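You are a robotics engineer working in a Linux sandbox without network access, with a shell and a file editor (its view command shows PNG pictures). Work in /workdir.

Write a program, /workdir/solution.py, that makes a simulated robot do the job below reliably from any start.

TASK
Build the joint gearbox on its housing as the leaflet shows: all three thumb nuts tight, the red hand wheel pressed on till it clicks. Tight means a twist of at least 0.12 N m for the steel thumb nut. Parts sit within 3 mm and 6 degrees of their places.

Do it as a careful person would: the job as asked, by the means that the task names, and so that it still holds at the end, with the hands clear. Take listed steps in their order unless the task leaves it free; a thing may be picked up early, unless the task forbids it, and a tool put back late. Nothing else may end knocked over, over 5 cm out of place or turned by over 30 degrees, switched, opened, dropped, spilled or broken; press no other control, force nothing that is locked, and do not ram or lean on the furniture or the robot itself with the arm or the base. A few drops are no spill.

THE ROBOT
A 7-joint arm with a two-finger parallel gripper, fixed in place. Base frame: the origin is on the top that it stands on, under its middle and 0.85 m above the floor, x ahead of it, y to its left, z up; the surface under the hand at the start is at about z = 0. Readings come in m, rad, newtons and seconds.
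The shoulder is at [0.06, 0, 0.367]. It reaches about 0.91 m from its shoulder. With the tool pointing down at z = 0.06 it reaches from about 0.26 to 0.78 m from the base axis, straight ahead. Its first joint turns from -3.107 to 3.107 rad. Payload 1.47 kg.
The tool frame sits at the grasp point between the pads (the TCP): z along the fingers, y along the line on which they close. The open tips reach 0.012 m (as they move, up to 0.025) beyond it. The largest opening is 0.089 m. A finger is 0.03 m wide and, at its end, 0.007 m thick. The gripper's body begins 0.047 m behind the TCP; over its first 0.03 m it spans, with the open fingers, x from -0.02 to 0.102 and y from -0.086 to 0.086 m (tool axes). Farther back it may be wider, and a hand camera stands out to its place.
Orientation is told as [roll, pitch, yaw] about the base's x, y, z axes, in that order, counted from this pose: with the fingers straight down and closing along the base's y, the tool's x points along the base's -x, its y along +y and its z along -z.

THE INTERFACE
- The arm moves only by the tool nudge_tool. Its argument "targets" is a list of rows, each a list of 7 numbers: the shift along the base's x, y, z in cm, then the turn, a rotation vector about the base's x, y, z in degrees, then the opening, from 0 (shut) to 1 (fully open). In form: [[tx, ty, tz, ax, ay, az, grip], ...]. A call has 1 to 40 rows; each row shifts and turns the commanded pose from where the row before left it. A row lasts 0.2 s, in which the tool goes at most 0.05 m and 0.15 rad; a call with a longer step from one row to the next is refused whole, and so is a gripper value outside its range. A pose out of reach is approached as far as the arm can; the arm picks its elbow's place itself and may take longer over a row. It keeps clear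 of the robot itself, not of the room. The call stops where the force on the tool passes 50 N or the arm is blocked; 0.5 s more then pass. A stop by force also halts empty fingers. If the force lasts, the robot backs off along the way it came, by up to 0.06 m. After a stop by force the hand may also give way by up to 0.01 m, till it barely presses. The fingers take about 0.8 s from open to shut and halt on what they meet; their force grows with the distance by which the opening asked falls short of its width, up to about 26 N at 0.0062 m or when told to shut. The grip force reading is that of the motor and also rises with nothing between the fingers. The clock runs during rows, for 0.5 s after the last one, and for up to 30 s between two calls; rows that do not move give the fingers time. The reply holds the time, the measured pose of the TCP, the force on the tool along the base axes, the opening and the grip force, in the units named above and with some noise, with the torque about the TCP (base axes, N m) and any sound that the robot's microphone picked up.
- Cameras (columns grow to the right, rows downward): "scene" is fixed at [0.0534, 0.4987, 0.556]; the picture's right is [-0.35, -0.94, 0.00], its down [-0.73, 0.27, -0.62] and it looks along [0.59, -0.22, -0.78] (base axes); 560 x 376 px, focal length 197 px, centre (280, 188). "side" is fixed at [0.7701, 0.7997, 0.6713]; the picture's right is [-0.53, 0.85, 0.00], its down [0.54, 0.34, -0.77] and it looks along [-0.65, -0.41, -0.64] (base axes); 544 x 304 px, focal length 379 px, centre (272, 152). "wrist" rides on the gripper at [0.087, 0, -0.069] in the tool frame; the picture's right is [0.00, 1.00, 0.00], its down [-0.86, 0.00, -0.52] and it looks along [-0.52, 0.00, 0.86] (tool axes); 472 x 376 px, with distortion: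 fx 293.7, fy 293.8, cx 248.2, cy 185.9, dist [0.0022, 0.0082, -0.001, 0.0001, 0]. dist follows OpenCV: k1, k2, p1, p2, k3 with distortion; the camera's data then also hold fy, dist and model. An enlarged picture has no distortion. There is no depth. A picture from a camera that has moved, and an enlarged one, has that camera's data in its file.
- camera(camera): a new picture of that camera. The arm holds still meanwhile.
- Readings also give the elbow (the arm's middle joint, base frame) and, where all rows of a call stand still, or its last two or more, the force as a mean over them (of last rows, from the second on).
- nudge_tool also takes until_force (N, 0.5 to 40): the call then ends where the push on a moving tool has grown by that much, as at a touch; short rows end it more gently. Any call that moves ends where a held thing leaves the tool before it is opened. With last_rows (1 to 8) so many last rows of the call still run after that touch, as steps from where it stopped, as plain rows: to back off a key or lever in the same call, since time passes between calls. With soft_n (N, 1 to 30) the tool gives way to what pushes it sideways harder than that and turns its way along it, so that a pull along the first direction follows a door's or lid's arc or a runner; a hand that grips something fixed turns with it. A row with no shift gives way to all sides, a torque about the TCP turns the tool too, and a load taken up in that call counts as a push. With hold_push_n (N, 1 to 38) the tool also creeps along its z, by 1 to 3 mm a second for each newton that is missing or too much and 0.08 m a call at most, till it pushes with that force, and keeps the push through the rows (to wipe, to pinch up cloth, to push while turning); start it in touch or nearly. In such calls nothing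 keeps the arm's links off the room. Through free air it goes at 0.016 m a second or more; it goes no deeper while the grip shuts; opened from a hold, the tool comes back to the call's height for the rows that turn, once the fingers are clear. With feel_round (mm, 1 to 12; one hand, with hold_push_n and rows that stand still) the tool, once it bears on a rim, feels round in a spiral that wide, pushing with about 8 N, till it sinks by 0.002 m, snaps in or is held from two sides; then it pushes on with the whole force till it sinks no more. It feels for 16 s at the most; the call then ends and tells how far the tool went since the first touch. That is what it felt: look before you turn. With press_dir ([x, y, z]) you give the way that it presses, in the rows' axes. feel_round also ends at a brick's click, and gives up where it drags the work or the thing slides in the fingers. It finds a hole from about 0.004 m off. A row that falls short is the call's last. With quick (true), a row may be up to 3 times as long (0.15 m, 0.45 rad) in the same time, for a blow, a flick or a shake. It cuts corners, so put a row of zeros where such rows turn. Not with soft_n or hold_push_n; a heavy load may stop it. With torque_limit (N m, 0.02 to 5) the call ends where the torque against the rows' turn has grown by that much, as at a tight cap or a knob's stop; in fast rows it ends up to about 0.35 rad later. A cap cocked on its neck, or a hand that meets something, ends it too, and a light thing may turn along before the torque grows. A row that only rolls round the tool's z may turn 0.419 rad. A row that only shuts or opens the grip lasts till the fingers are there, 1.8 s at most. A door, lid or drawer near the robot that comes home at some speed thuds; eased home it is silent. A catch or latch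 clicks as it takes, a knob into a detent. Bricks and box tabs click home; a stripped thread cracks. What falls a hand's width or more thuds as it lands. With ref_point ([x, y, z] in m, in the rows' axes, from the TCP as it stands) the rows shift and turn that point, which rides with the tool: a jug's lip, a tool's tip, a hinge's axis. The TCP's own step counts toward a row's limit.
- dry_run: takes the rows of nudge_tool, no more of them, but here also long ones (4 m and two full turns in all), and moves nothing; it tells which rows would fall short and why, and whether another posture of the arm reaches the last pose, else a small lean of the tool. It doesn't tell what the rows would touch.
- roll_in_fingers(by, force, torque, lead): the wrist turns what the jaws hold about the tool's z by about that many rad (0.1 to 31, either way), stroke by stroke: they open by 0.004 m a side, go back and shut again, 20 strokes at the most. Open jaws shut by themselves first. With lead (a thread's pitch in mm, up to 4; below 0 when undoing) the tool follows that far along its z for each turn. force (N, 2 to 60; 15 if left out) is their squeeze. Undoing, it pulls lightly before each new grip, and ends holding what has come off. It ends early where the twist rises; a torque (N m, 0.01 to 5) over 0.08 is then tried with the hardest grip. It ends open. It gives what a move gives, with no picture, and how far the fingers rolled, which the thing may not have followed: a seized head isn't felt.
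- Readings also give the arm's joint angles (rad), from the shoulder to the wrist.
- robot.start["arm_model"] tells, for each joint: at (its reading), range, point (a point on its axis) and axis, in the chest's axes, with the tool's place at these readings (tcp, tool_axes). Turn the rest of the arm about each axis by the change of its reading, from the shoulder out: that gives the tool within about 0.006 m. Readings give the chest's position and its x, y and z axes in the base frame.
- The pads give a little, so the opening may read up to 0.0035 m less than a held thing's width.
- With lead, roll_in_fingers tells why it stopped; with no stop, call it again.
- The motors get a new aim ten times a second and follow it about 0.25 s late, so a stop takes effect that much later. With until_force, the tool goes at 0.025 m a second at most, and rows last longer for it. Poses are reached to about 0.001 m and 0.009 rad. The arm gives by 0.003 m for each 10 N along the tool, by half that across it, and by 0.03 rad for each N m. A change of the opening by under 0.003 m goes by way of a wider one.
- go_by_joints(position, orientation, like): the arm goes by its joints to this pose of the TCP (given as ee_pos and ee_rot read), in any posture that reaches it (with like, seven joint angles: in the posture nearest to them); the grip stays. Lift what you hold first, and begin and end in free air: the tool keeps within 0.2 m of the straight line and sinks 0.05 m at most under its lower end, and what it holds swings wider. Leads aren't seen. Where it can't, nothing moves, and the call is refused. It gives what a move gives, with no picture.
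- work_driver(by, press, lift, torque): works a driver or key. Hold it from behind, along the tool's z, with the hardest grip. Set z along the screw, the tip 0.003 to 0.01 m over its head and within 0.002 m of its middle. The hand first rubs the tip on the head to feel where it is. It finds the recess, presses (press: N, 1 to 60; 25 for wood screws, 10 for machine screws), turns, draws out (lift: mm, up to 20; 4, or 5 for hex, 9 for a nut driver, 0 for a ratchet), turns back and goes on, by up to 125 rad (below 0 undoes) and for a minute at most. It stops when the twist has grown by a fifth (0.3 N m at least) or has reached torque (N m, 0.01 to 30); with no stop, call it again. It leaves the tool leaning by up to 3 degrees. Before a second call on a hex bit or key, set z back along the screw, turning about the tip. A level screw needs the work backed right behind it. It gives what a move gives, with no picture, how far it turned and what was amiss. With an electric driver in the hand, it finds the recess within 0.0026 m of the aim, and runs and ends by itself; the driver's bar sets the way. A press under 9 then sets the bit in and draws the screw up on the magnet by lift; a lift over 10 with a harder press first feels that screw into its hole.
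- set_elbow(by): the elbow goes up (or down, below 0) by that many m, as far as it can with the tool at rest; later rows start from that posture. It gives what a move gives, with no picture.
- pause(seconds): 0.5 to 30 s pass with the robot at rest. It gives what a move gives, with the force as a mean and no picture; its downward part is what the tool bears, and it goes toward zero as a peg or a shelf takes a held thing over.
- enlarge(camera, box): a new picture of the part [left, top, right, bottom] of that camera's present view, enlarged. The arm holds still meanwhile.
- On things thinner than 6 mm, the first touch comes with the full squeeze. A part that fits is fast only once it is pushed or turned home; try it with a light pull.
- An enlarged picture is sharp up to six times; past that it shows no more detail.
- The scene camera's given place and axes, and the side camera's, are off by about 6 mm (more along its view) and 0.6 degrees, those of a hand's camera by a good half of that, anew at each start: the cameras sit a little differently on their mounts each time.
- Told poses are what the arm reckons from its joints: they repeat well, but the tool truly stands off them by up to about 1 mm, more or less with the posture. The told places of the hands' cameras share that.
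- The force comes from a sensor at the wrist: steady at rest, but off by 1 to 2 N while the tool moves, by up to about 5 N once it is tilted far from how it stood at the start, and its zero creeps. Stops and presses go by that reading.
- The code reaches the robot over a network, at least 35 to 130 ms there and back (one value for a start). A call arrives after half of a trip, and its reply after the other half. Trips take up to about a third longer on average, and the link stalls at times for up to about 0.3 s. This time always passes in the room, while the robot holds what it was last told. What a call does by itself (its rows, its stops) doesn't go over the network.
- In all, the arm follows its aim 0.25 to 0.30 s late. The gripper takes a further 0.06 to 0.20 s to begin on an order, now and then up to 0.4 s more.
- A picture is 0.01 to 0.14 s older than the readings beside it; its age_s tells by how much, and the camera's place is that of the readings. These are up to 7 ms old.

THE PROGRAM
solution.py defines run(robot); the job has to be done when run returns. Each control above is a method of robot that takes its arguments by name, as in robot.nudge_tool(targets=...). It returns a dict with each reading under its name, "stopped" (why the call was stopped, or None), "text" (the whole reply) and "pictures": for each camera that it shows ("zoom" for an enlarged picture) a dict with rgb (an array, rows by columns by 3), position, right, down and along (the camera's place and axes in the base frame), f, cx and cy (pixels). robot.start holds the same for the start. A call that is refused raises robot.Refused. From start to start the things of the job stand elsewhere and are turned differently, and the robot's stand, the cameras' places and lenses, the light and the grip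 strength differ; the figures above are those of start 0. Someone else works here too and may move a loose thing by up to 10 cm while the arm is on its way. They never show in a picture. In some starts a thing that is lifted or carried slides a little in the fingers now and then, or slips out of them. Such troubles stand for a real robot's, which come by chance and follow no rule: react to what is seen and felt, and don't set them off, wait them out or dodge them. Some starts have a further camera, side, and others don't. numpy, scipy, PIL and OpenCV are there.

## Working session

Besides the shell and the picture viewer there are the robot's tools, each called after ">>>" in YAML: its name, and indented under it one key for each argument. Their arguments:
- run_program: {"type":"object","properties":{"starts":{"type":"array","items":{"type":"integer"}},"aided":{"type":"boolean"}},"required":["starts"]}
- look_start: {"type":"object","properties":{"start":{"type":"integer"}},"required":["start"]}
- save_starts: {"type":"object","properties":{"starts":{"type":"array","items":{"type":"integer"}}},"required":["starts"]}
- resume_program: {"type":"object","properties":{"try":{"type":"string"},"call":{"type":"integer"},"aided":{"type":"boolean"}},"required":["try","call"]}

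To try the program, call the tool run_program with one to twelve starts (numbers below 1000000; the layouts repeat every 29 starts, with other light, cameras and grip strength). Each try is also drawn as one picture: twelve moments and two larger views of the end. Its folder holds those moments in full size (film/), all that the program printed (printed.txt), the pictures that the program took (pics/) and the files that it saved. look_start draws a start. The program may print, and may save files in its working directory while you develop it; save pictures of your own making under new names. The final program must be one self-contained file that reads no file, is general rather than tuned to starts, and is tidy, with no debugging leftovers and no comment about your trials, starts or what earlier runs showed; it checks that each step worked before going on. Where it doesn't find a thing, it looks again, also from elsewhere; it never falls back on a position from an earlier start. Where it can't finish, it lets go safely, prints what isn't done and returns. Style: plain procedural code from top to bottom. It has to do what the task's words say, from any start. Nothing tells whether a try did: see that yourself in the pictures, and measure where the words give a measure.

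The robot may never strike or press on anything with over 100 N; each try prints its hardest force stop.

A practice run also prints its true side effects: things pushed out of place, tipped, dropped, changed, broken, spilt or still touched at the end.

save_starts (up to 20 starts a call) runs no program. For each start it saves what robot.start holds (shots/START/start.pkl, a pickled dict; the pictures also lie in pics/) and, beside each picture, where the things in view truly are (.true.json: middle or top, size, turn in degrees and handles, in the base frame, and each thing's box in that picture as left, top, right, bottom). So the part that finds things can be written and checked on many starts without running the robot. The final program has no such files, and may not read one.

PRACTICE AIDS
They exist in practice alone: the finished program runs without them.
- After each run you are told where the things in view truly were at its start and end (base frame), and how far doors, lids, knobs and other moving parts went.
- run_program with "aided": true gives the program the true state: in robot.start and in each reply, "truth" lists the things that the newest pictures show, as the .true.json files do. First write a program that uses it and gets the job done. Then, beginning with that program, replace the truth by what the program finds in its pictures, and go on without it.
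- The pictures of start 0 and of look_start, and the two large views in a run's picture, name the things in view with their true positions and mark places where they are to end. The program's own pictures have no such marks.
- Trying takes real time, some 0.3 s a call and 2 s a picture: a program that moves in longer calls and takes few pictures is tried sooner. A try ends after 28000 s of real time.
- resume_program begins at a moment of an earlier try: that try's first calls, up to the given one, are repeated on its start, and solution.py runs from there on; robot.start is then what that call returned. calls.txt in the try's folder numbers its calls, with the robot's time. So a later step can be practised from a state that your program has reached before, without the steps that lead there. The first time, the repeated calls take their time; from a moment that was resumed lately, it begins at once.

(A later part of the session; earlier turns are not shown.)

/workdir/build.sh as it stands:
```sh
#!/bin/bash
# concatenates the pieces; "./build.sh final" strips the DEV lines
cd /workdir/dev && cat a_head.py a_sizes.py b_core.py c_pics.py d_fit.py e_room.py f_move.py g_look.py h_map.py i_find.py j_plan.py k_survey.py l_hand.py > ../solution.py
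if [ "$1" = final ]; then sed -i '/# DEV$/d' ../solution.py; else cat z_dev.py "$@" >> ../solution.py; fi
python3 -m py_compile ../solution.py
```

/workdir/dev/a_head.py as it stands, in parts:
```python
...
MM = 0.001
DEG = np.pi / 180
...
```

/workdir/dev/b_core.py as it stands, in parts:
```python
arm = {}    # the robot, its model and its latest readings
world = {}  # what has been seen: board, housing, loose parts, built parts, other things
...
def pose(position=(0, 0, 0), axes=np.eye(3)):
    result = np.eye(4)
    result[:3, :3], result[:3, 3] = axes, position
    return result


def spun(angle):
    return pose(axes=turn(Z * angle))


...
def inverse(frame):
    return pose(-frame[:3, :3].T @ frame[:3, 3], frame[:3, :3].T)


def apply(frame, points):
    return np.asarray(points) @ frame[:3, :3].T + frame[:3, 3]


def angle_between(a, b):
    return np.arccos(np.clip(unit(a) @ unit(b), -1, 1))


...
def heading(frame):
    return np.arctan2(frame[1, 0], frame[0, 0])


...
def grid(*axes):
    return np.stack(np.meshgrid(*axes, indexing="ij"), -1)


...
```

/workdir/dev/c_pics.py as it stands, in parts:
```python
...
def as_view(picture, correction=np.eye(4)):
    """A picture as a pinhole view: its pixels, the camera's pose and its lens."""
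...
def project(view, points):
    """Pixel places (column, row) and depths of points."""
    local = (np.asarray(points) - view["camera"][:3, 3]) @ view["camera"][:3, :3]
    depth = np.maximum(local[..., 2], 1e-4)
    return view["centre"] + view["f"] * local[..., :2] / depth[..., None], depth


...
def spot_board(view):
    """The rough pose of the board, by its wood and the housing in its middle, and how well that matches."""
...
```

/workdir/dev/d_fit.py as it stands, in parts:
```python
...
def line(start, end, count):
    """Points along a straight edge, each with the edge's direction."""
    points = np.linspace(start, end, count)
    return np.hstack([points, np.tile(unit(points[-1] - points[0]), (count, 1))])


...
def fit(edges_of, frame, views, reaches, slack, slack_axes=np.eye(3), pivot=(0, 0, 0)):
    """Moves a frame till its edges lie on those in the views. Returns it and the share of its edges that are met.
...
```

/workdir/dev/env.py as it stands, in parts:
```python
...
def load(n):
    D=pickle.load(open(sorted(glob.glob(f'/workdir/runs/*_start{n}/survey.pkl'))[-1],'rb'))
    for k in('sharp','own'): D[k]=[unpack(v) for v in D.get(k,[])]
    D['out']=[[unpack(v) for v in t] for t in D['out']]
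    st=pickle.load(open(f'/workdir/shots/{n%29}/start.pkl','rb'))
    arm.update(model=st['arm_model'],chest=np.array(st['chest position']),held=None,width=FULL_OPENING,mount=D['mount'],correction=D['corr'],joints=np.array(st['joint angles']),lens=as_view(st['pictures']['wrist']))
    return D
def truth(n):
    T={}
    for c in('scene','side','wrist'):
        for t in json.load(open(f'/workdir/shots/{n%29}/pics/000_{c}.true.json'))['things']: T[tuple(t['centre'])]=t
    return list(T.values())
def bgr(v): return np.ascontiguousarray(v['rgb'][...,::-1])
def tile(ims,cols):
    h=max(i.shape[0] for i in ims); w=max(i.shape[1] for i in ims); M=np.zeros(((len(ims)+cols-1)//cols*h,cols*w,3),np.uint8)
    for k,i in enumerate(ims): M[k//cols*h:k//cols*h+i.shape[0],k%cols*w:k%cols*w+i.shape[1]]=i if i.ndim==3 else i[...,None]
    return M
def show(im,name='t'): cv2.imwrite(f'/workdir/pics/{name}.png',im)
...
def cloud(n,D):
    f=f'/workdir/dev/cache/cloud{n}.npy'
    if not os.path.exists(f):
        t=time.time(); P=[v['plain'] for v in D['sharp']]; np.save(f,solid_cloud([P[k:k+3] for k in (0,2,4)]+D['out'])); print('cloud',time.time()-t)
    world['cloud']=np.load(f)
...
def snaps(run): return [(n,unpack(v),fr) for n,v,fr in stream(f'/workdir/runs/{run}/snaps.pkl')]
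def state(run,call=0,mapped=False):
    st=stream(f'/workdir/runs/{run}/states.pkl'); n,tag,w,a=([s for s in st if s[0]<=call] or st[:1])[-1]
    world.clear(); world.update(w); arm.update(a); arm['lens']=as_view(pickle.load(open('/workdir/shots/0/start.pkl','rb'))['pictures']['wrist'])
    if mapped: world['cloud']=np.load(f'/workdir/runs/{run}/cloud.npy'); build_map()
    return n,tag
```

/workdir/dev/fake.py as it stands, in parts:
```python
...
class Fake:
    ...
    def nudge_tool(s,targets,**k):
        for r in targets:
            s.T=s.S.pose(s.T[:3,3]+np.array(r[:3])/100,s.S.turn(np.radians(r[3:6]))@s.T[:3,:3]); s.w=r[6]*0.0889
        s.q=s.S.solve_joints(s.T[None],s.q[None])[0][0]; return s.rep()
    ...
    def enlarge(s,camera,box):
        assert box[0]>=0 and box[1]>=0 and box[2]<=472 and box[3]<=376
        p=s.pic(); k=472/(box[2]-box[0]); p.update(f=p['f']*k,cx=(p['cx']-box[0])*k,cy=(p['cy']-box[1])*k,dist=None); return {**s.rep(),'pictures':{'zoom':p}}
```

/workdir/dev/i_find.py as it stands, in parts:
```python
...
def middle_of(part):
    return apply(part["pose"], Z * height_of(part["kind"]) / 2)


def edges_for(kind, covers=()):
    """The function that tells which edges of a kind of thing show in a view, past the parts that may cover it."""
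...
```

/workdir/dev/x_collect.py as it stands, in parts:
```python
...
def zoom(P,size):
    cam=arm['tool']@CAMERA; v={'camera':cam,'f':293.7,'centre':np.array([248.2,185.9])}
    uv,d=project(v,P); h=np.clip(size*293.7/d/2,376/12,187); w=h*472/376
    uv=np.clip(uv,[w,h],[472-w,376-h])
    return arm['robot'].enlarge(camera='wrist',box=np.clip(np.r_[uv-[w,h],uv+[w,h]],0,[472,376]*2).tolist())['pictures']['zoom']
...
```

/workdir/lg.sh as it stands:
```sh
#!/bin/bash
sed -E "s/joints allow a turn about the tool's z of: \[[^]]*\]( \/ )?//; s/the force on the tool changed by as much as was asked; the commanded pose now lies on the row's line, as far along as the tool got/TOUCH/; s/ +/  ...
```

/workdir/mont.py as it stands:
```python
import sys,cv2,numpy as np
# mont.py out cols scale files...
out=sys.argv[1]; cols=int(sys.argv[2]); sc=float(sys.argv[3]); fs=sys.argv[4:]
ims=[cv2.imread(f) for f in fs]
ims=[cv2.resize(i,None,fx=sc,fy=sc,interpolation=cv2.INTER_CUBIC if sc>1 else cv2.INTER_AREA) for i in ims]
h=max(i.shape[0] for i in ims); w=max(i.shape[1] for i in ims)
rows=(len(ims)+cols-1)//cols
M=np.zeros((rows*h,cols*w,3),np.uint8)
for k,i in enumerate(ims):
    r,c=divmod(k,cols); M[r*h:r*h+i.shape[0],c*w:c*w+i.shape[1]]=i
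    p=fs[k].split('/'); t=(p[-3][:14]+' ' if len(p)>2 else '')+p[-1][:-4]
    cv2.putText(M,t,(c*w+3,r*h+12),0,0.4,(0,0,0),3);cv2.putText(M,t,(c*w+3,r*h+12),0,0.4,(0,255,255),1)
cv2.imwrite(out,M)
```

View /workdir/pics/t.png

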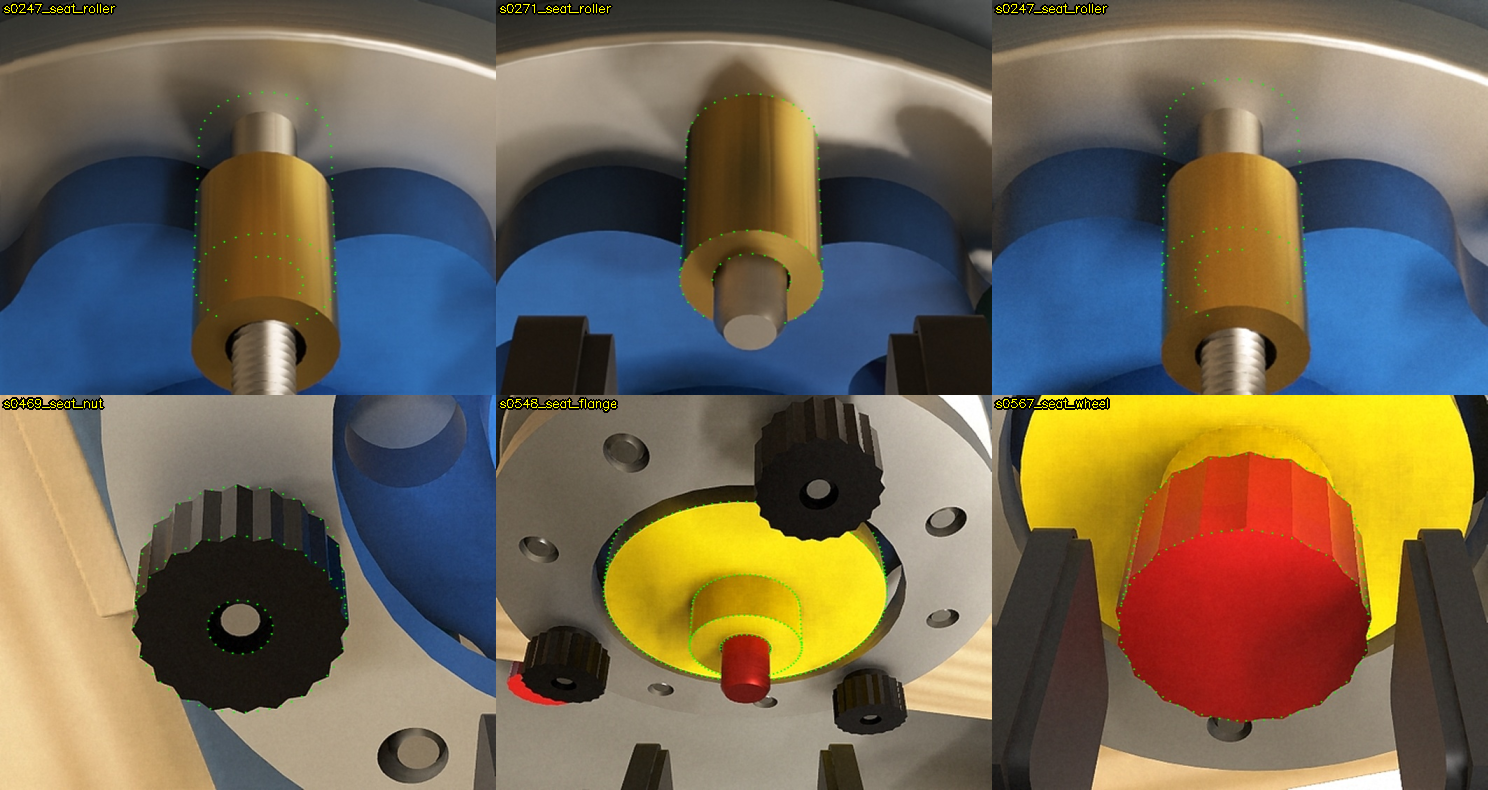

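```bash
cd /workdir/runs/009_start26; python3 ../../mont.py ../../pics/t.png 4 0.5 s0424*.jpg s0428*.jpg s0430*.jpg s0473*.jpg s0506*.jpg s0510*.jpg s0512*.jpg s0514*.jpg; sed -n '455,466p' ../009_start15/calls.txt; grep -c refused ../009_start*/log.txt; grep -h refused ../009_start*/log.txt | cut -c1-330 | head -4; grep -h -E "tight way|swing" ../009_start*/log.txt | cut -c1-200 | head
```

```text
455 641.9 s enlarge
456 642.8 s nudge_tool
457 644.3 s nudge_tool
458 705.1 s roll_in_fingers
459 705.3 s enlarge
460 764.7 s roll_in_fingers
461 764.9 s enlarge
462 801.1 s roll_in_fingers
463 801.2 s enlarge
464 802.7 s nudge_tool
465 803.8 s nudge_tool
466 804.0 s enlarge
../009_start15/log.txt:3
../009_start2/log.txt:0
../009_start26/log.txt:0
353|733   refused it found no way there; nothing moved [ 1.13  1.16  0.05  1.02 -0.62  0.61 -2.07] [0.97 0.19 0.   2.54 1.45 0.39 0.92]
354|733   refused it found no way there; nothing moved [ 1.13  1.16  0.05  1.02 -0.62  0.61 -2.07] [ 1.05  0.67  0.02  1.78  0.42  0.5  -0.57]
416|897   refused it found no way there; nothing moved [ 0.78  0.84  0.05  1.81  1.64  0.9  -2.58] [0.76 0.27 0.   2.29 0.79 0.77 0.9 ]
357|742   swing [ 1.28  0.56 -0.22  1.92  0.35  0.64  0.41] [0.97 0.19 0.   2.54 1.45 0.39 0.92] stopped: the held thing left the tool; the commanded pose is now the measured one
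382|1118   tight way -6.4 1
```

View /workdir/pics/t.png

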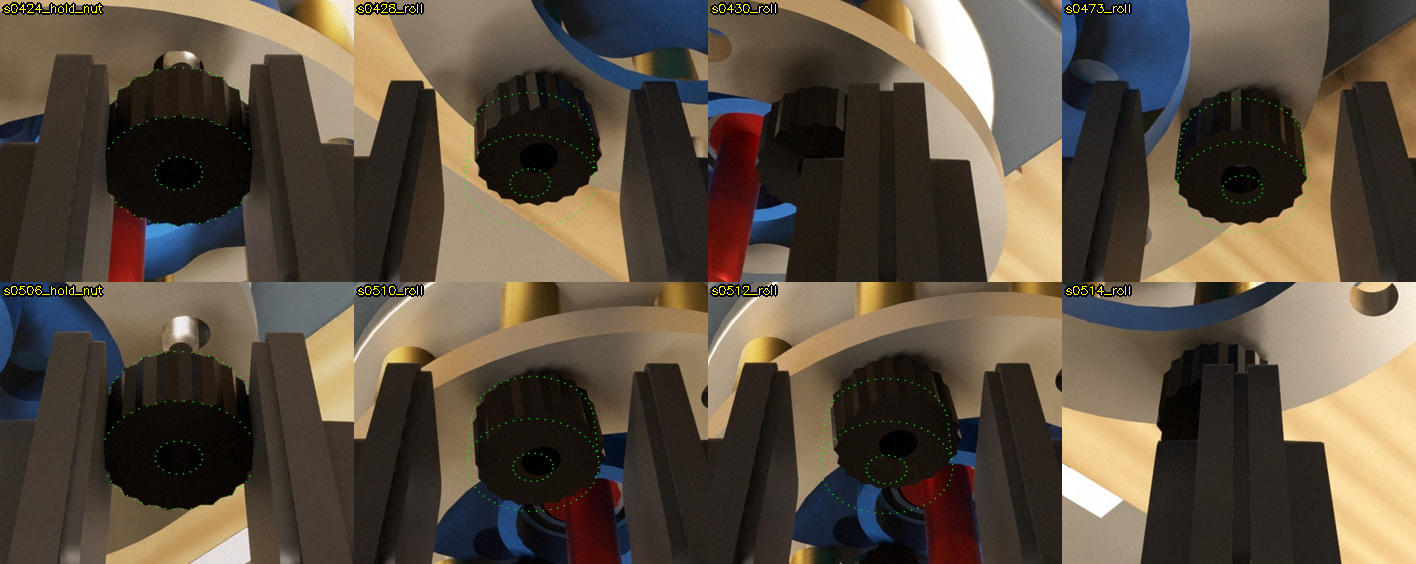

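```bash
cd /workdir; ./lg.sh runs/009_start15/log.txt | awk -F'|' '$1>=342 && $1<=402' | cut -c1-220; export OMP_NUM_THREADS=1; cat > /tmp/a.py <<'E'
exec(open('/workdir/dev/env.py').read())
# board pose per layout from the truth of the fixed things is not available: use scene detection
for n in range(29):
    st=pickle.load(open(f'shots/{n}/start.pkl','rb'))
    f=f'/tmp/world{n}.pkl'
    if os.path.exists(f):
        w=pickle.load(open(f,'rb')); B=w['board']; items=[(p['kind'],middle_of(p),angle_between(p['pose'][:3,2],Z)/DEG) for p in w['parts']]
    else:
        s,B=max((spot_board(as_view(p)) for k,p in st['pictures'].items() if k!='wrist'),key=lambda e:e[0])
        if B[:3,0]@B[:3,3]<0: B=B@spun(np.pi)
        items=[(t['name'].split()[-1],np.array(t['centre']),t['tilt']) for t in truth(n)]
    o=[]
    for k,c,t in items:
        L=apply(inverse(B),c)*1e3; r=np.hypot(c[0]-.06,c[1])*1e3
        if L[1]>300 or r>760 or r<230 or L[0]>140: o.append('%s(%d,%d,%d t%d r%d)'%(k,*L,t,r))
    print(n,'*' if os.path.exists(f) else ' ',(B[:2,3]*1e3).round(),int(heading(B)/DEG),' '.join(o))
E
python3 /tmp/a.py
```

```text
342|713 seat roller 0.83 [-0.15 -0.61 0. ] [-0. -0. 0.]
342|715 roller [ 9. -51.] [412.99 703.52 10. ] tilt 0 direct 1 lean 30 aside 11 slant 30 cost 2.3
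347|723 close roller 0.95 0.88 [-1.53 -0.6 -0. ] [-0. 0. -0.]
349|726 glide [ 5.49 3.17 -23.67] {until_force: 5} err [-0.23 -0.12 0.45] F [0.7 0. 0.4] w 20.8 
350|728 grip 13.1 of 14.0 [0.68 0.23 0.59]
353|733 refused it found no way there; nothing moved [ 1.13 1.16 0.05 1.02 -0.62 0.61 -2.07] [0.97 0.19 0. 2.54 1.45 0.39 0.92]
354|733 refused it found no way there; nothing moved [ 1.13 1.16 0.05 1.02 -0.62 0.61 -2.07] [ 1.05 0.67 0.02 1.78 0.42 0.5 -0.57]
357|742 swing [ 1.28 0.56 -0.22 1.92 0.35 0.64 0.41] [0.97 0.19 0. 2.54 1.45 0.39 0.92] stopped: the held thing left the tool; the commanded pose is now the measured one
387|770 looked for roller [0.33 0.5 0.1 ] 0.13 4 [(0.89, array([343., 565., 25.]), 89)]
387|772 roller [ 9. -51.] [310.15 740.74 10. ] tilt 0 direct 1 lean 30 aside 0 slant 30 cost 4.5
391|781 close roller 0.92 0.88 [-0.19 -1.16 -0. ] [-0. -0. -0.]
393|783 glide [ 0. 6.34 -23.67] {until_force: 5} err [-0.36 -0.22 -0.25] F [ 0.9 0.3 -0.3] w 20.8 
394|785 grip 14.1 of 14.0 [ 0.9 0.17 -0.15]
399|795 hold roller 0.99 [ 0.24 -0.01 0.8 ] [-0.07 -0.1 0.66] w 14.1 [ 0.9 0. -0.9]
401|799 glide [ 0. 0. -49.5] {until_force: 4} err [-0.02 0.55 26.77] F [ 0.8 0.1 -0.6] w 14.1 stopped in row 8: TOUCH
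401|799 over 26.3
402|871 glide [0. 0. 0.] {hold_push_n: 8, feel_round: 2, press_dir: [0, 0, -1]} err [ 0.2 -1.2 -28.7] F [ 1.2 -0.71 6.1 ] w 13.1 the tool went since the first touch: [-0.0001, 0.0003, -0.0017]
0 * [265. 409.] 0 flange(-70,-254,36 t0 r205) roller(-104,303,26 t0 r719) nut(52,327,9 t90 r780)
1 * [268. 310.] 0 flange(-70,-255,35 t0 r147) roller(145,-4,9 t0 r466) nut(-81,329,11 t89 r652)
2   [260. 405.] 3 roller(-77,368,9 t0 r775) roller(84,321,9 t0 r778) flange(-77,-246,36 t0 r205) nut(119,320,6 t0 r791)
3 * [264. 410.] 0 flange(-70,-254,37 t0 r205) wheel(-67,333,7 t0 r755) roller(-173,327,7 t0 r738) roller(133,317,9 t0 r802)
4 * [264. 309.] 0 disc(-67,-144,29 t0 r214) flange(-69,-254,38 t0 r145) shaft(159,142,7 t90 r579) roller(-87,323,6 t89 r644) roller(-158,340,9 t0 r651) roller(15,329,9 t0 r675) roller(63,327,9 t0 r690) nut(162,248,6 t0 r667)
5   [265. 320.] 0 roller(122,308,10 t0 r708) roller(73,311,7 t90 r689) disc(-68,-154,28 t0 r214) flange(-70,-264,37 t0 r145) nut(-82,314,7 t0 r645) nut(5,315,7 t0 r669)
6   [260. 420.] 3 roller(-119,300,9 t0 r716) roller(148,85,9 t0 r617) roller(-94,328,9 t0 r748) roller(57,320,6 t90 r781) flange(-78,-261,36 t0 r205)
7 * [266. 358.] 0 roller(147,217,9 t0 r675) roller(142,-92,10 t0 r438) nut(30,320,9 t58 r718) nut(155,273,5 t0 r727)
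8 * [265. 409.] 0 flange(-69,-254,37 t0 r205) roller(100,295,26 t0 r767) roller(141,198,4 t89 r699) roller(154,280,9 t0 r777) roller(-97,346,9 t0 r762) nut(-16,324,5 t0 r756) bearing(141,23,15 t89 r554)
9   [255. 310.] -3 bearing(26,-340,6 t0 r206) roller(149,61,10 t0 r503) roller(-150,301,10 t0 r621) roller(-109,303,28 t0 r627) roller(-71,344,10 t0 r673) disc(-50,-147,28 t0 r214) flange(-46,-257,37 t0 r145)
10 * [266. 309.] 0 disc(-68,-144,28 t0 r214) wheel(48,331,17 t42 r688) roller(-87,342,8 t0 r662) roller(145,207,9 t0 r624) roller(144,73,9 t0 r518) nut(146,-15,10 t88 r457) nut(-137,346,5 t0 r658)
11   [260. 310.] -3 roller(145,89,10 t0 r525) roller(-168,338,10 t0 r658) roller(-12,324,7 t90 r667) roller(54,333,10 t0 r695) flange(-51,-258,37 t0 r145)
12 * [214. 409.] 0 wheel(173,263,7 t0 r747) roller(-20,320,5 t83 r741) roller(-76,366,8 t0 r779) bearing(141,-8,5 t0 r498)
13   [260. 415.] -3 roller(-108,318,7 t90 r746) roller(-140,331,10 t0 r756) roller(-102,367,10 t0 r795)
14   [265. 415.] -3 shaft(148,86,9 t91 r610) roller(56,329,10 t0 r791) flange(-56,-263,37 t0 r205) nut(-164,317,7 t0 r743) nut(-66,317,7 t0 r752)
15   [270. 410.] 3 roller(157,286,9 t0 r787) roller(56,328,9 t0 r781) flange(-88,-250,36 t0 r205)
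16 * [406.  30.] -44 disc(-68,-143,27 t0 r197) flange(-70,-253,36 t0 r153) wheel(149,51,16 t89 r489) roller(35,303,26 t0 r625) roller(-105,357,8 t0 r633) nut(-55,380,5 t0 r667) bearing(-181,-131,6 t0 r140)
17   [270. 370.] 3 shaft(-80,316,26 t0 r691) roller(170,300,9 t0 r770) roller(53,315,9 t0 r730) roller(116,315,9 t0 r757) flange(-88,-260,36 t0 r171) nut(144,234,6 t0 r701) nut(-128,336,6 t0 r701)
18   [265. 315.] -3 roller(-57,316,7 t90 r654) disc(-60,-153,28 t0 r214) flange(-56,-263,37 t0 r145)
19   [270. 360.] -3 roller(-112,323,10 t0 r698) flange(-61,-258,37 t0 r171)
20   [260. 410.] -3 shaft(-92,344,9 t92 r769) roller(124,328,10 t0 r807) roller(-171,336,10 t0 r756) flange(-51,-258,37 t0 r205)
21 * [265. 409.] 0 flange(-69,-254,39 t0 r205) roller(-66,343,4 t89 r764) roller(140,231,5 t89 r727) roller(132,337,6 t0 r819) roller(147,30,9 t0 r563) bearing(162,-46,6 t0 r516)
22 * [266. 361.] 0 flange(-70,-255,36 t0 r172) roller(-18,300,27 t0 r687) roller(98,333,6 t89 r757) roller(-90,323,9 t0 r693) roller(147,7,9 t0 r510) nut(126,335,6 t0 r770)
23 * [265. 308.] 0 disc(-67,-144,27 t0 r213) flange(-69,-253,37 t0 r145) roller(-127,337,8 t0 r650) roller(85,326,8 t0 r697) roller(146,125,9 t0 r557) nut(141,276,8 t89 r679)
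24   [270. 410.] -3 roller(-9,307,28 t0 r750) roller(-152,328,10 t0 r749) flange(-61,-258,37 t0 r205)
25   [265. 305.] -3 shaft(163,193,9 t94 r618) roller(-151,357,10 t0 r673) disc(-60,-143,28 t0 r214) flange(-56,-253,37 t0 r145)
26   [255. 415.] -3 roller(-56,365,10 t0 r798) flange(-46,-262,37 t0 r205)
27   [265. 360.] -3 roller(75,340,10 t0 r757) roller(-167,302,10 t0 r673) flange(-56,-258,37 t0 r171) nut(152,311,7 t0 r761)
28   [270. 410.] -3 roller(31,319,10 t0 r771) roller(-27,322,10 t0 r760) flange(-61,-258,37 t0 r205)
```

```bash
cd /workdir; export OMP_NUM_THREADS=1; cat > /tmp/a.py <<'E'
exec(open('/workdir/dev/env.py').read())
P=[]
for run in ('009_start2','009_start15','009_start26'):
    state(run); P.append(apply(inverse(world['board']),np.load(f'runs/{run}/cloud.npy'))*1e3)
sc=2
top=np.full((260*sc,600*sc,3),255,np.uint8); 
for p in sorted(np.vstack(P),key=lambda p:p[2]):
    c=cv2.applyColorMap(np.uint8([[min(255,p[2]*1.3)]]),cv2.COLORMAP_JET)[0,0].tolist()
    cv2.circle(top,(int((p[0]+250)*sc),int((540-p[1])*sc)),1,c,-1)
cv2.rectangle(top,(125*sc,230*sc),(375*sc,300*sc),(0,0,0),1)
for x in range(-200,350,50): cv2.putText(top,str(x),((x+250)*sc,255*sc),0,.4,(0,0,0))
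cuts=[]
for lo,hi in((-60,0),(0,60),(60,120),(120,200)):
    im=np.full((220*sc,150*sc,3),255,np.uint8)
    for z in range(0,220,20): cv2.line(im,(0,(220-z)*sc),(999,(220-z)*sc),(220,220,220))
    for y in range(300,450,20): cv2.line(im,((y-300)*sc,0),((y-300)*sc,999),(220,220,220))
    for Q,col in zip(P,[(255,0,0),(0,150,0),(0,0,255)]):
        for p in Q[(Q[:,0]>lo)&(Q[:,0]<hi)]: cv2.circle(im,(int((p[1]-300)*sc),int((220-p[2])*sc)),1,col,-1)
    cuts.append(im)
show(np.vstack([top,np.hstack(cuts)]))
D=load(15); state('009_start15'); B=world['board']; ims=[]
for v in D['sharp'][-3:]+D['out'][1][:1]:
    px=project(v,apply(B,grid([-.12,.22],[.3,.42],[0,.12]).reshape(-1,3)))[0]; a=np.maximum(px.min(0),0).astype(int); b=px.max(0).astype(int)
    im=bgr(v)[a[1]:b[1],a[0]:b[0]]; k=640/max(im.shape); ims.append(cv2.resize(im,None,fx=k,fy=k,interpolation=cv2.INTER_CUBIC))
show(tile(ims,2),'u')
E
python3 /tmp/a.py
```

```text
(no output)
```

View /workdir/pics/t.png

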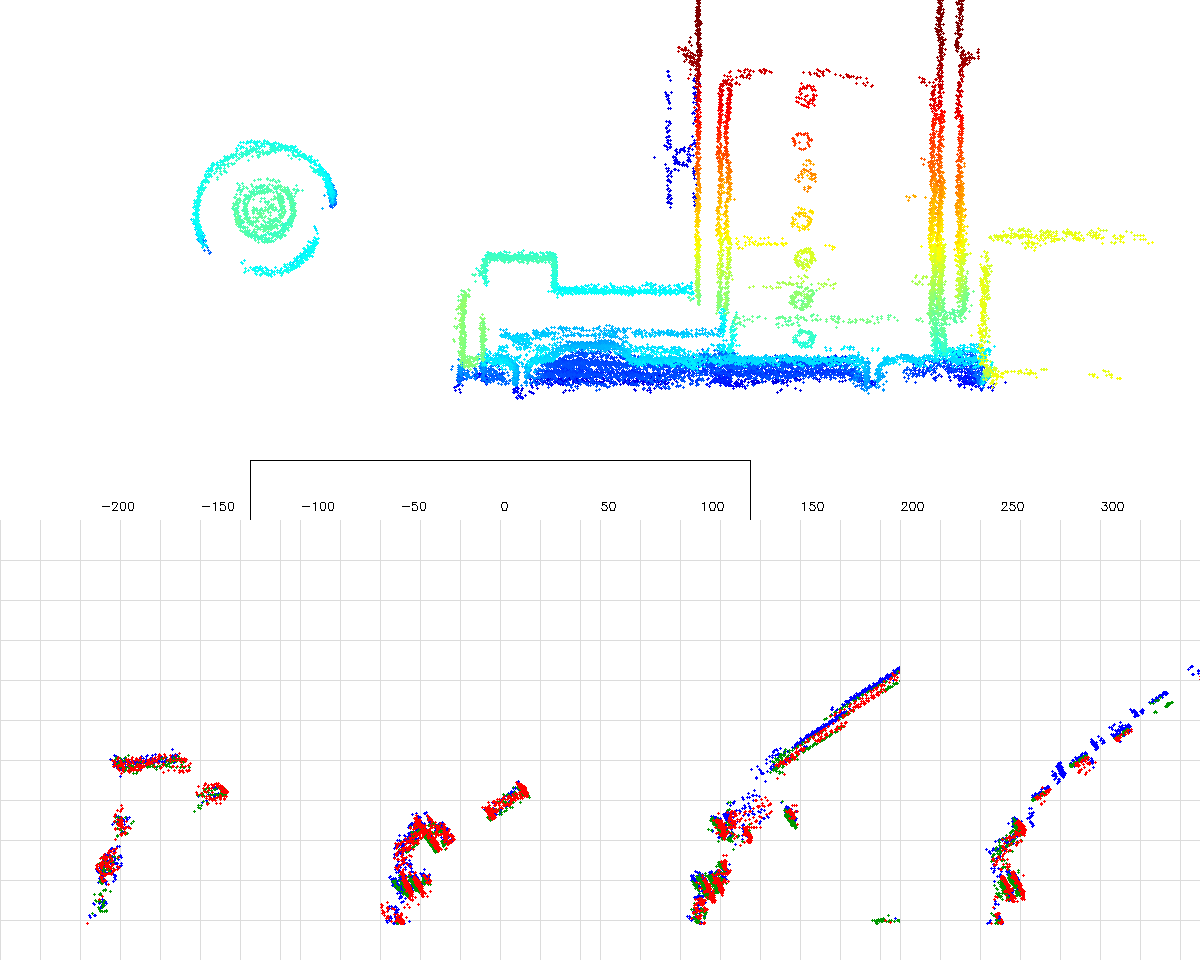

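View /workdir/pics/u.png

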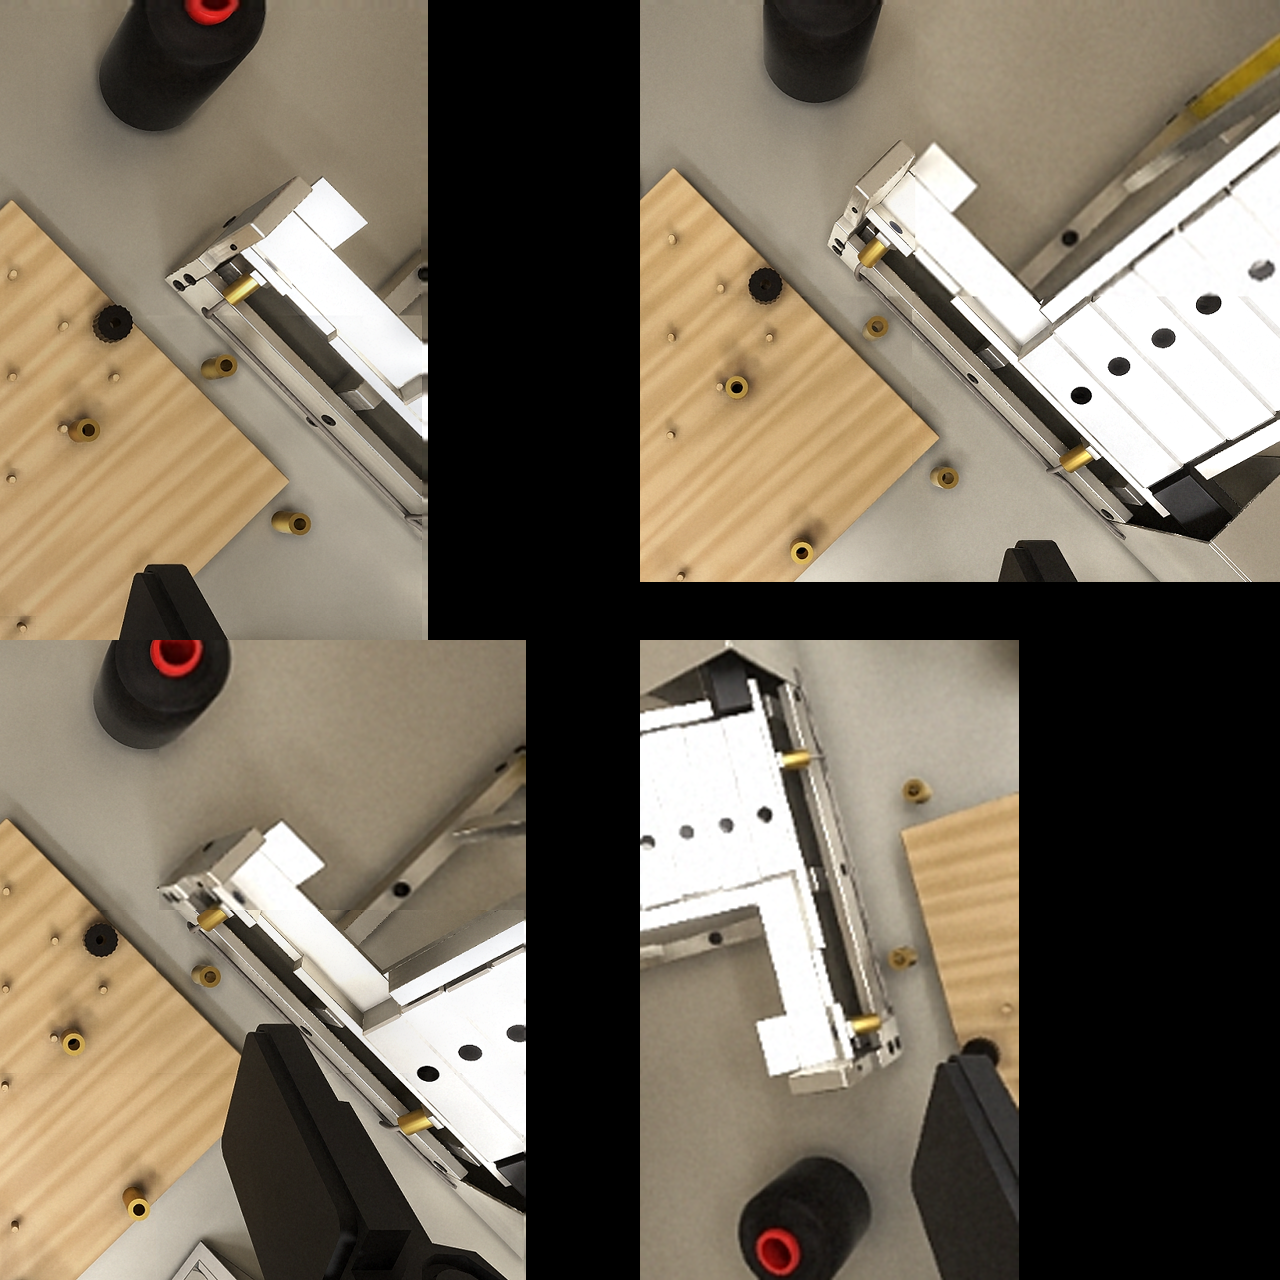

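```bash
cd /workdir
cat > dev/x_nut.py <<'E'
import numpy as np, time
from scipy.spatial.transform import Rotation
def run(robot):
    T0=time.time(); z0=robot.start['ee_pos'][2]-0.049; S={'r':robot.start}
    np.set_printoptions(suppress=True,precision=3,linewidth=250)
    def go(tag,rows,**k):
        r=S['r']=robot.nudge_tool(targets=rows,**k)
        ex=[l for l in r['text'].splitlines() if l.startswith(('heard','stopped'))]
        if tag: print('%s t%d z%.1f j%.2f w%.1f'%(tag,time.time()-T0,(r['ee_pos'][2]-z0)*1e3,r['joint angles'][6],r['grip_width']*1e3),np.round(r.get('mean force',r['ft_force']),1),np.array(r['torque']),ex,file=open('log.txt','a'))
        return r
    def roll(a,g,step=0.4):
        n=int(abs(a)/step)+1; ax=-Rotation.from_euler('xyz',robot.start['ee_rot']).as_matrix()[:,2]
        return [[0,0,0,*np.degrees(ax*a/n),g]]*n
    still=lambda g,n=2:[[0]*6+[g]]*n
    go('rest',still(0,3)); j=S['r']['joint angles'][6]; go('probe',roll(0.3,0)); sg=np.sign(S['r']['joint angles'][6]-j)
    go('wind',roll(-2.8-sg*S['r']['joint angles'][6],0))
    go('down',[[0,0,-.4,0,0,0,0]]*2); go('down',[[0,0,-.1,0,0,0,0]]*10,until_force=5)
    go('load',[[0,0,-.15,0,0,0,0]]+still(0))
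    total=0; op=0.03/0.0889
    for s in range(8):
        for part in range(3 if s in(0,5,6,7) else 1):
            a=5.6/(3 if s in(0,5,6,7) else 1); j=S['r']['joint angles'][6]
            r=go('turn%d'%s,roll(a,0,0.4 if total<29 else 0.1)+still(0),torque_limit=0.15); total+=abs(r['joint angles'][6]-j)
            if r['stopped']: break
        print('total',total,file=open('log.txt','a'))
        if r['stopped']: break
        go('',still(op)); go('',roll(-5.6,op)); robot.enlarge(camera='wrist',box=[189,220,307,314])
        go('shut',still(0)); go('load',[[0,0,-.089,0,0,0,0]]+still(0))
    for k in range(6):
        r=go('more',roll(0.03,0)+still(0))
        if abs(r['torque'][2])>0.3: break
    go('open',still(op,3)); robot.enlarge(camera='wrist',box=[189,220,307,314])
    go('shut',still(0)); go('again',roll(0.4,0,0.02)+still(0),torque_limit=0.15); go('rest',still(0)); go('open',still(op,3))
E
cp dev/x_nut.py solution.py
```

```text
(no output)
```

>>> resume_program:
  try: "009_start15"
  call: 456

```text
start 15: the program ran to its end; ended at 757 s after 68 calls; force stops 0; side effects: none; picture: runs/010_start15/film.png
truly, at the start (base frame, m): red cam shaft middle [0.372, 0.498, 0.045], turned 146.0 degrees; ball bearing middle [0.378, 0.439, 0.024], turned 4.0 degrees; brass roller middle [0.12, 0.613, 0.01], turned -137.0 degrees; brass roller middle [0.09, 0.4, 0.01], turned -59.0 degrees; brass roller middle [0.186, 0.527, 0.028], turned -60.0 degrees; brass roller middle [0.274, 0.647, 0.028], turned -50.0 degrees; brass roller middle [0.217, 0.534, 0.028], turned -123.0 degrees; brass roller middle [0.377, 0.603, 0.028], turned -110.0 degrees; brass roller middle [0.412, 0.704, 0.01], turned -12.0 degrees; brass roller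 middle [0.309, 0.741, 0.01], turned 78.0 degrees; brass roller middle [0.175, 0.616, 0.028], turned -116.0 degrees; blue lobed disc middle [0.197, 0.265, 0.028], turned -70.0 degrees; cover ring middle [0.32, 0.175, 0.03], turned -90.0 degrees; yellow output flange middle [0.195, 0.155, 0.037], turned -90.0 degrees; steel thumb nut middle [0.12, 0.686, 0.007], turned -43.0 degrees; steel thumb nut middle [0.24, 0.706, 0.025], turned 155.0 degrees
truly, at the end (base frame, m): red cam shaft middle [0.268, 0.411, 0.065], turned 7.0 degrees; ball bearing middle [0.269, 0.411, 0.044], turned 18.0 degrees; brass roller middle [0.217, 0.393, 0.048], turned -124.0 degrees; brass roller middle [0.239, 0.455, 0.048], turned 135.0 degrees; brass roller middle [0.305, 0.443, 0.048], turned 1.0 degrees; brass roller middle [0.239, 0.365, 0.048], turned -8.0 degrees; brass roller middle [0.317, 0.41, 0.048], turned -152.0 degrees; brass roller middle [0.275, 0.461, 0.048], turned 22.0 degrees; brass roller middle [0.336, 0.578, 0.028], turned -162.0 degrees; brass roller middle [0.275, 0.359, 0.048], turned 106.0 degrees; brass roller middle [0.217, 0.428, 0.048], turned 153.0 degrees; blue lobed disc middle [0.268, 0.411, 0.048], turned -91.0 degrees; cover ring middle [0.266, 0.409, 0.062], turned -50.0 degrees; yellow output flange middle [0.195, 0.155, 0.037], turned -90.0 degrees; steel thumb nut middle [0.12, 0.686, 0.007], turned -43.0 degrees; steel thumb nut middle [0.24, 0.706, 0.025], turned 155.0 degrees
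```

```bash
cd /workdir; ./lg.sh runs/010_start15/log.txt | cut -c1-170; ls runs/010_start15/pics | tail -12 | tr '\n' ' '
```

```text
rest t1 z49.0 j1.53 w20.8 [ 0.4 0.2 -0.6] [-0.03 0.06 0. ] []
probe t2 z49.8 j1.80 w20.8 [ 0.3 0.1 -0.7] [0. 0.06 0.01] []
wind t6 z49.5 j-2.28 w20.8 [ 0.6 0.2 -0.7] [-0.02 0.1 0.01] []
down t8 z41.7 j-2.27 w20.8 [0.4 0.3 0. ] [0. 0.07 0.01] []
down t13 z41.7 j-2.27 w20.8 [0.5 0.3 0.2] [-0.04 0.09 0.02] ["stopped in row 4: TOUCH"]
load t17 z41.7 j-2.27 w20.8 [ 0. -0.6 2.3] [-0.03 0.09 0.02] []
turn0 t24 z40.6 j-0.63 w20.8 [ 0.2 0.4 -0.6] [-0.04 0.06 0.01] []
turn0 t28 z40.6 j1.02 w20.8 [ 0.3 0.3 -0.7] [-0.04 0.06 0.01] []
turn0 t35 z39.8 j2.68 w20.8 [ 0.4 0.7 -0.6] [0.02 0.08 0.01] []
total 4.946
shut t45 z40.2 j-2.26 w20.8 [-0.4 1.5 -0.3] [0.05 0.1 0.03] []
load t50 z40.2 j-2.26 w20.8 [-1.5 2.3 1.3] [0.03 0.12 0.01] []
turn1 t66 z38.9 j2.68 w20.8 [-1.4 3.3 -0.6] [0.09 0.08 0.02] []
total 9.89
shut t76 z39.5 j-2.26 w21.1 [-0.6 1.4 -0.1] [0.02 0.09 0.03] []
load t81 z39.5 j-2.26 w21.1 [-1.8 2.5 1.6] [0. 0.1 0.01] []
turn2 t99 z38.5 j2.67 w20.8 [-1.4 1. -0.2] [ 0.01 0.03 -0.02] []
total 14.822000000000001
shut t112 z38.2 j-2.26 w21.1 [-1.1 1. -0.1] [0.01 0.14 0.03] []
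load t118 z38.2 j-2.27 w21.1 [-2.7 -0.1 2.4] [0.02 0.16 0.03] []
turn3 t144 z37.1 j2.68 w20.8 [ 0.2 0.9 -0.3] [-0.04 0.06 -0.01] []
total 19.764000000000003
shut t156 z37.8 j-2.26 w21.1 [-0.5 1.6 -0.1] [0. 0.09 0.02] []
load t161 z37.8 j-2.26 w21.1 [-1.7 2.5 1.6] [0.01 0.11 0.02] []
turn4 t177 z36.8 j2.67 w20.8 [-0.9 0.7 -0.2] [ 0.02 0.07 -0.01] []
total 24.696000000000005
shut t187 z36.9 j-2.26 w21.1 [-0.4 1.5 -0.1] [0.05 0.08 0.02] []
load t191 z36.9 j-2.26 w21.1 [-1.6 2.4 1.6] [0. 0.11 0.02] []
turn5 t199 z36.2 j-0.62 w21.1 [-0. 1.2 0.9] [-0.03 0.03 -0.02] []
turn5 t208 z35.9 j1.02 w20.8 [-2.8 1.1 -0. ] [0.1 0.12 0.03] []
turn5 t218 z35.8 j2.66 w20.8 [-0.6 2.2 -0.3] [0.07 0.06 0. ] []
total 29.616000000000007
shut t230 z35.8 j-2.25 w21.1 [-0.1 1.3 -0. ] [0.01 0.09 0.03] []
load t235 z35.8 j-2.25 w21.1 [-0.3 2.9 1.6] [-0.04 0.05 0.02] []
turn6 t259 z35.5 j-0.62 w21.1 [-0.1 1.4 0.3] [-0.03 0.02 0. ] []
turn6 t282 z35.2 j1.01 w20.8 [-2.5 1.2 0. ] [-0.02 0.11 0.03] []
turn6 t307 z34.9 j2.66 w20.8 [-0.1 0.5 -0.3] [-0.06 0.04 0.01] []
total 34.52900000000001
shut t318 z35.0 j-2.25 w21.1 [-0.4 1.4 -0.2] [-0.02 0.03 0.03] []
load t324 z35.0 j-2.25 w21.1 [-2.7 0.6 2.8] [0. 0.11 0.02] []
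turn7 t350 z34.5 j-0.62 w21.1 [-0.1 0.4 -0.2] [-0.05 0.04 -0.01] []
turn7 t370 z33.9 j0.82 w20.8 [ 0.6 0.2 -0.5] [-0.02 0.08 -0.12] [stopped in row 18: the torque grew by the amount asked; the commanded pose is now the measured one]
total 37.60100000000001
more t375 z34.0 j0.83 w20.8 [ 0.6 0.4 -0.3] [-0.07 0.08 0.15] []
more t380 z33.9 j0.86 w20.8 [ 0.2 0.5 -0.4] [-0.06 0.05 0.14] []
more t385 z33.9 j0.89 w20.8 [ 0.2 0.4 -0.3] [-0.01 0.06 0.11] []
more t392 z33.9 j0.92 w21.1 [ 0.5 0.3 -0.4] [-0.06 0.05 0.2 ] []
more t399 z33.9 j0.94 w21.1 [ 0.7 0.3 -0.3] [-0.09 0.04 0.21] []
more t406 z33.9 j0.97 w21.1 [ 0.6 0.3 -0.3] [-0.09 0.07 0.19] []
open t410 z33.9 j0.97 w30.1 [ 0.2 0.3 -0.4] [-0.02 0.03 0.01] []
shut t417 z33.9 j0.97 w21.1 [ 0.2 0.2 -0.5] [-0.02 0. 0.05] []
again t423 z33.9 j0.98 w21.1 [ 0.2 0.4 -0.2] [-0.04 0.04 -0.05] [stopped in row 3: the torque grew by the amount asked; the commanded pose is now the measured one]
rest t428 z33.9 j0.98 w21.1 [ 0.3 0.3 -0.4] [-0.02 0.03 -0.03] []
open t433 z33.9 j0.98 w30.1 [ 0.3 0.3 -0.4] [-0.04 0.05 0.01] []
526_zoom.json 526_zoom.png 533_zoom.json 533_zoom.png 539_zoom.json 539_zoom.png 547_zoom.json 547_zoom.png 556_zoom.json 556_zoom.png 568_zoom.json 568_zoom.png 
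```

```bash
cd /workdir; cd runs/010_start15/pics; ls *zoom.png | tail -9 | tr '\n' ' '; python3 ../../../mont.py ../../../pics/t.png 4 0.7 $(ls *zoom.png | tail -8)
```

```text
513_zoom.png 520_zoom.png 526_zoom.png 533_zoom.png 539_zoom.png 547_zoom.png 556_zoom.png 568_zoom.png 
```

View /workdir/pics/t.png

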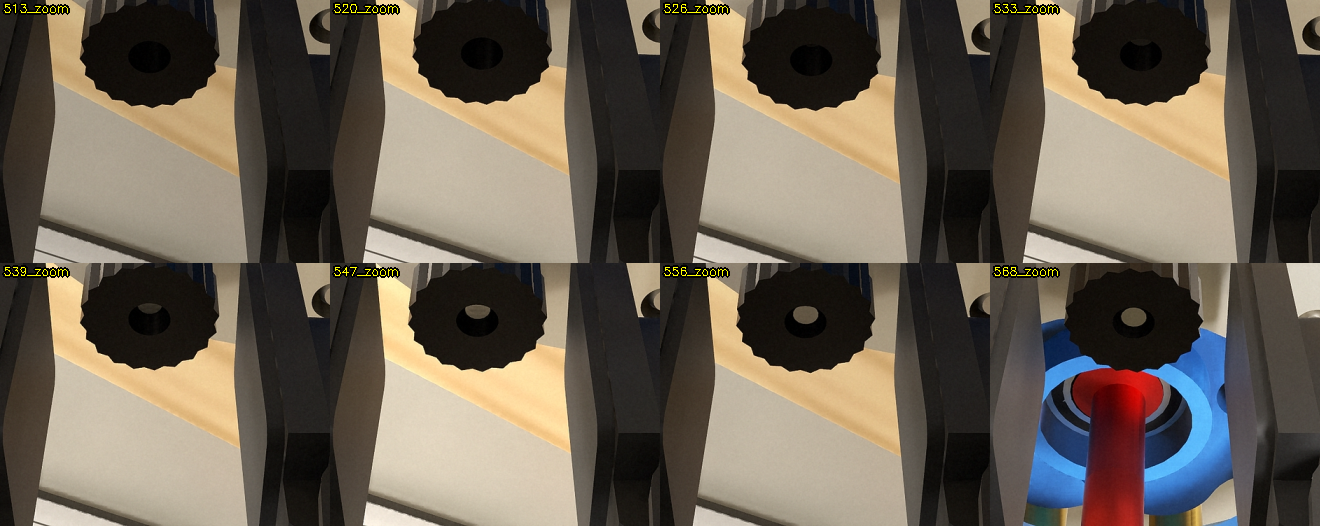

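```bash
cd /workdir; export OMP_NUM_THREADS=1; cat > /tmp/a.py <<'E'
exec(open('/workdir/dev/env.py').read())
state('009_start15',446)
for n,v,fr in snaps('009_start15'):
    if 450<int(n[1:5])<470: print(n,v['tool'][:3,3]*1e3,v['camera'][2,3]*1e3,fr[0][:3,3]*1e3)
for f in sorted(glob.glob('runs/010_start15/pics/*zoom.json')):
    p=json.load(open(f)); p['rgb']=cv2.imread(f[:-4]+'png')[...,::-1]; v=as_view(p,arm['correction']); v['tool']=as_view(p)['camera']@inverse(arm['mount']); v['width']=.03
    best=max((fit(edges_for('nut'),pose([.3175,.4095,z]),[v],np.array([1.5,1,.6,.4])*MM,[3e-3]*3+[1e-5]*3) for z in np.arange(.064,.08,.002)),key=lambda e:e[1])
    print(f[-13:],v['tool'][:3,3]*1e3,best[0][:3,3]*1e3-[0,0,38],'%.2f'%best[1])
E
python3 /tmp/a.py; sed -n '455,464p' runs/010_start15/calls.txt; head -3 runs/010_start15/calls.txt
```

```text
455 622.8 s enlarge
456 623.7 s nudge_tool
457 625.0 s nudge_tool
458 625.9 s nudge_tool
459 629.0 s nudge_tool
460 630.1 s nudge_tool
461 631.5 s nudge_tool
462 632.8 s nudge_tool
463 634.9 s nudge_tool
464 637.0 s nudge_tool
1 3.5 s nudge_tool
2 8.0 s go_by_joints
3 8.9 s nudge_toolTraceback (most recent call last):
  File "/tmp/a.py", line 2, in <module>
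    state('009_start15',446)
    ~~~~~^^^^^^^^^^^^^^^^^^^
  File "<string>", line 53, in state
NameError: name 'world' is not defined
```

```bash
cd /workdir; export OMP_NUM_THREADS=1; ./build.sh; python3 /tmp/a.py
```

```text
s0458_hold_nut [317.8 409.4 115.3] 193.26325749672927 [317.393 409.604  86.667]
s0462_roll [316.7 408.8 102. ] 180.49537454748804 [316.809 409.255  73.368]
s0464_roll [317.1 408.7 101. ] 178.4698982311646 [317.433 409.247  72.371]
s0466_roll [317.8 408.3 100.4] 177.24496544257403 [317.773 409.138  71.776]
s0469_seat_nut [318.1 407.9 135.3] 212.14354759528925 [317.811 409.661  66.   ]
513_zoom.json [318.248 410.295 106.102] [317.254 410.747  33.266] 0.91
520_zoom.json [319.251 409.854 105.558] [317.391 410.246  32.744] 0.90
526_zoom.json [318.018 409.489 104.284] [317.419 410.661  31.294] 0.91
533_zoom.json [318.589 409.88  104.085] [317.374 410.534  30.801] 0.92
539_zoom.json [318.772 409.846 102.916] [317.807 410.357  29.823] 0.89
547_zoom.json [318.565 409.967 102.049] [318.016 410.303  28.971] 0.90
556_zoom.json [318.236 409.622 101.112] [317.882 409.826  28.241] 0.90
568_zoom.json [317.278 409.752 100.135] [316.849 409.799  27.268] 0.92
```

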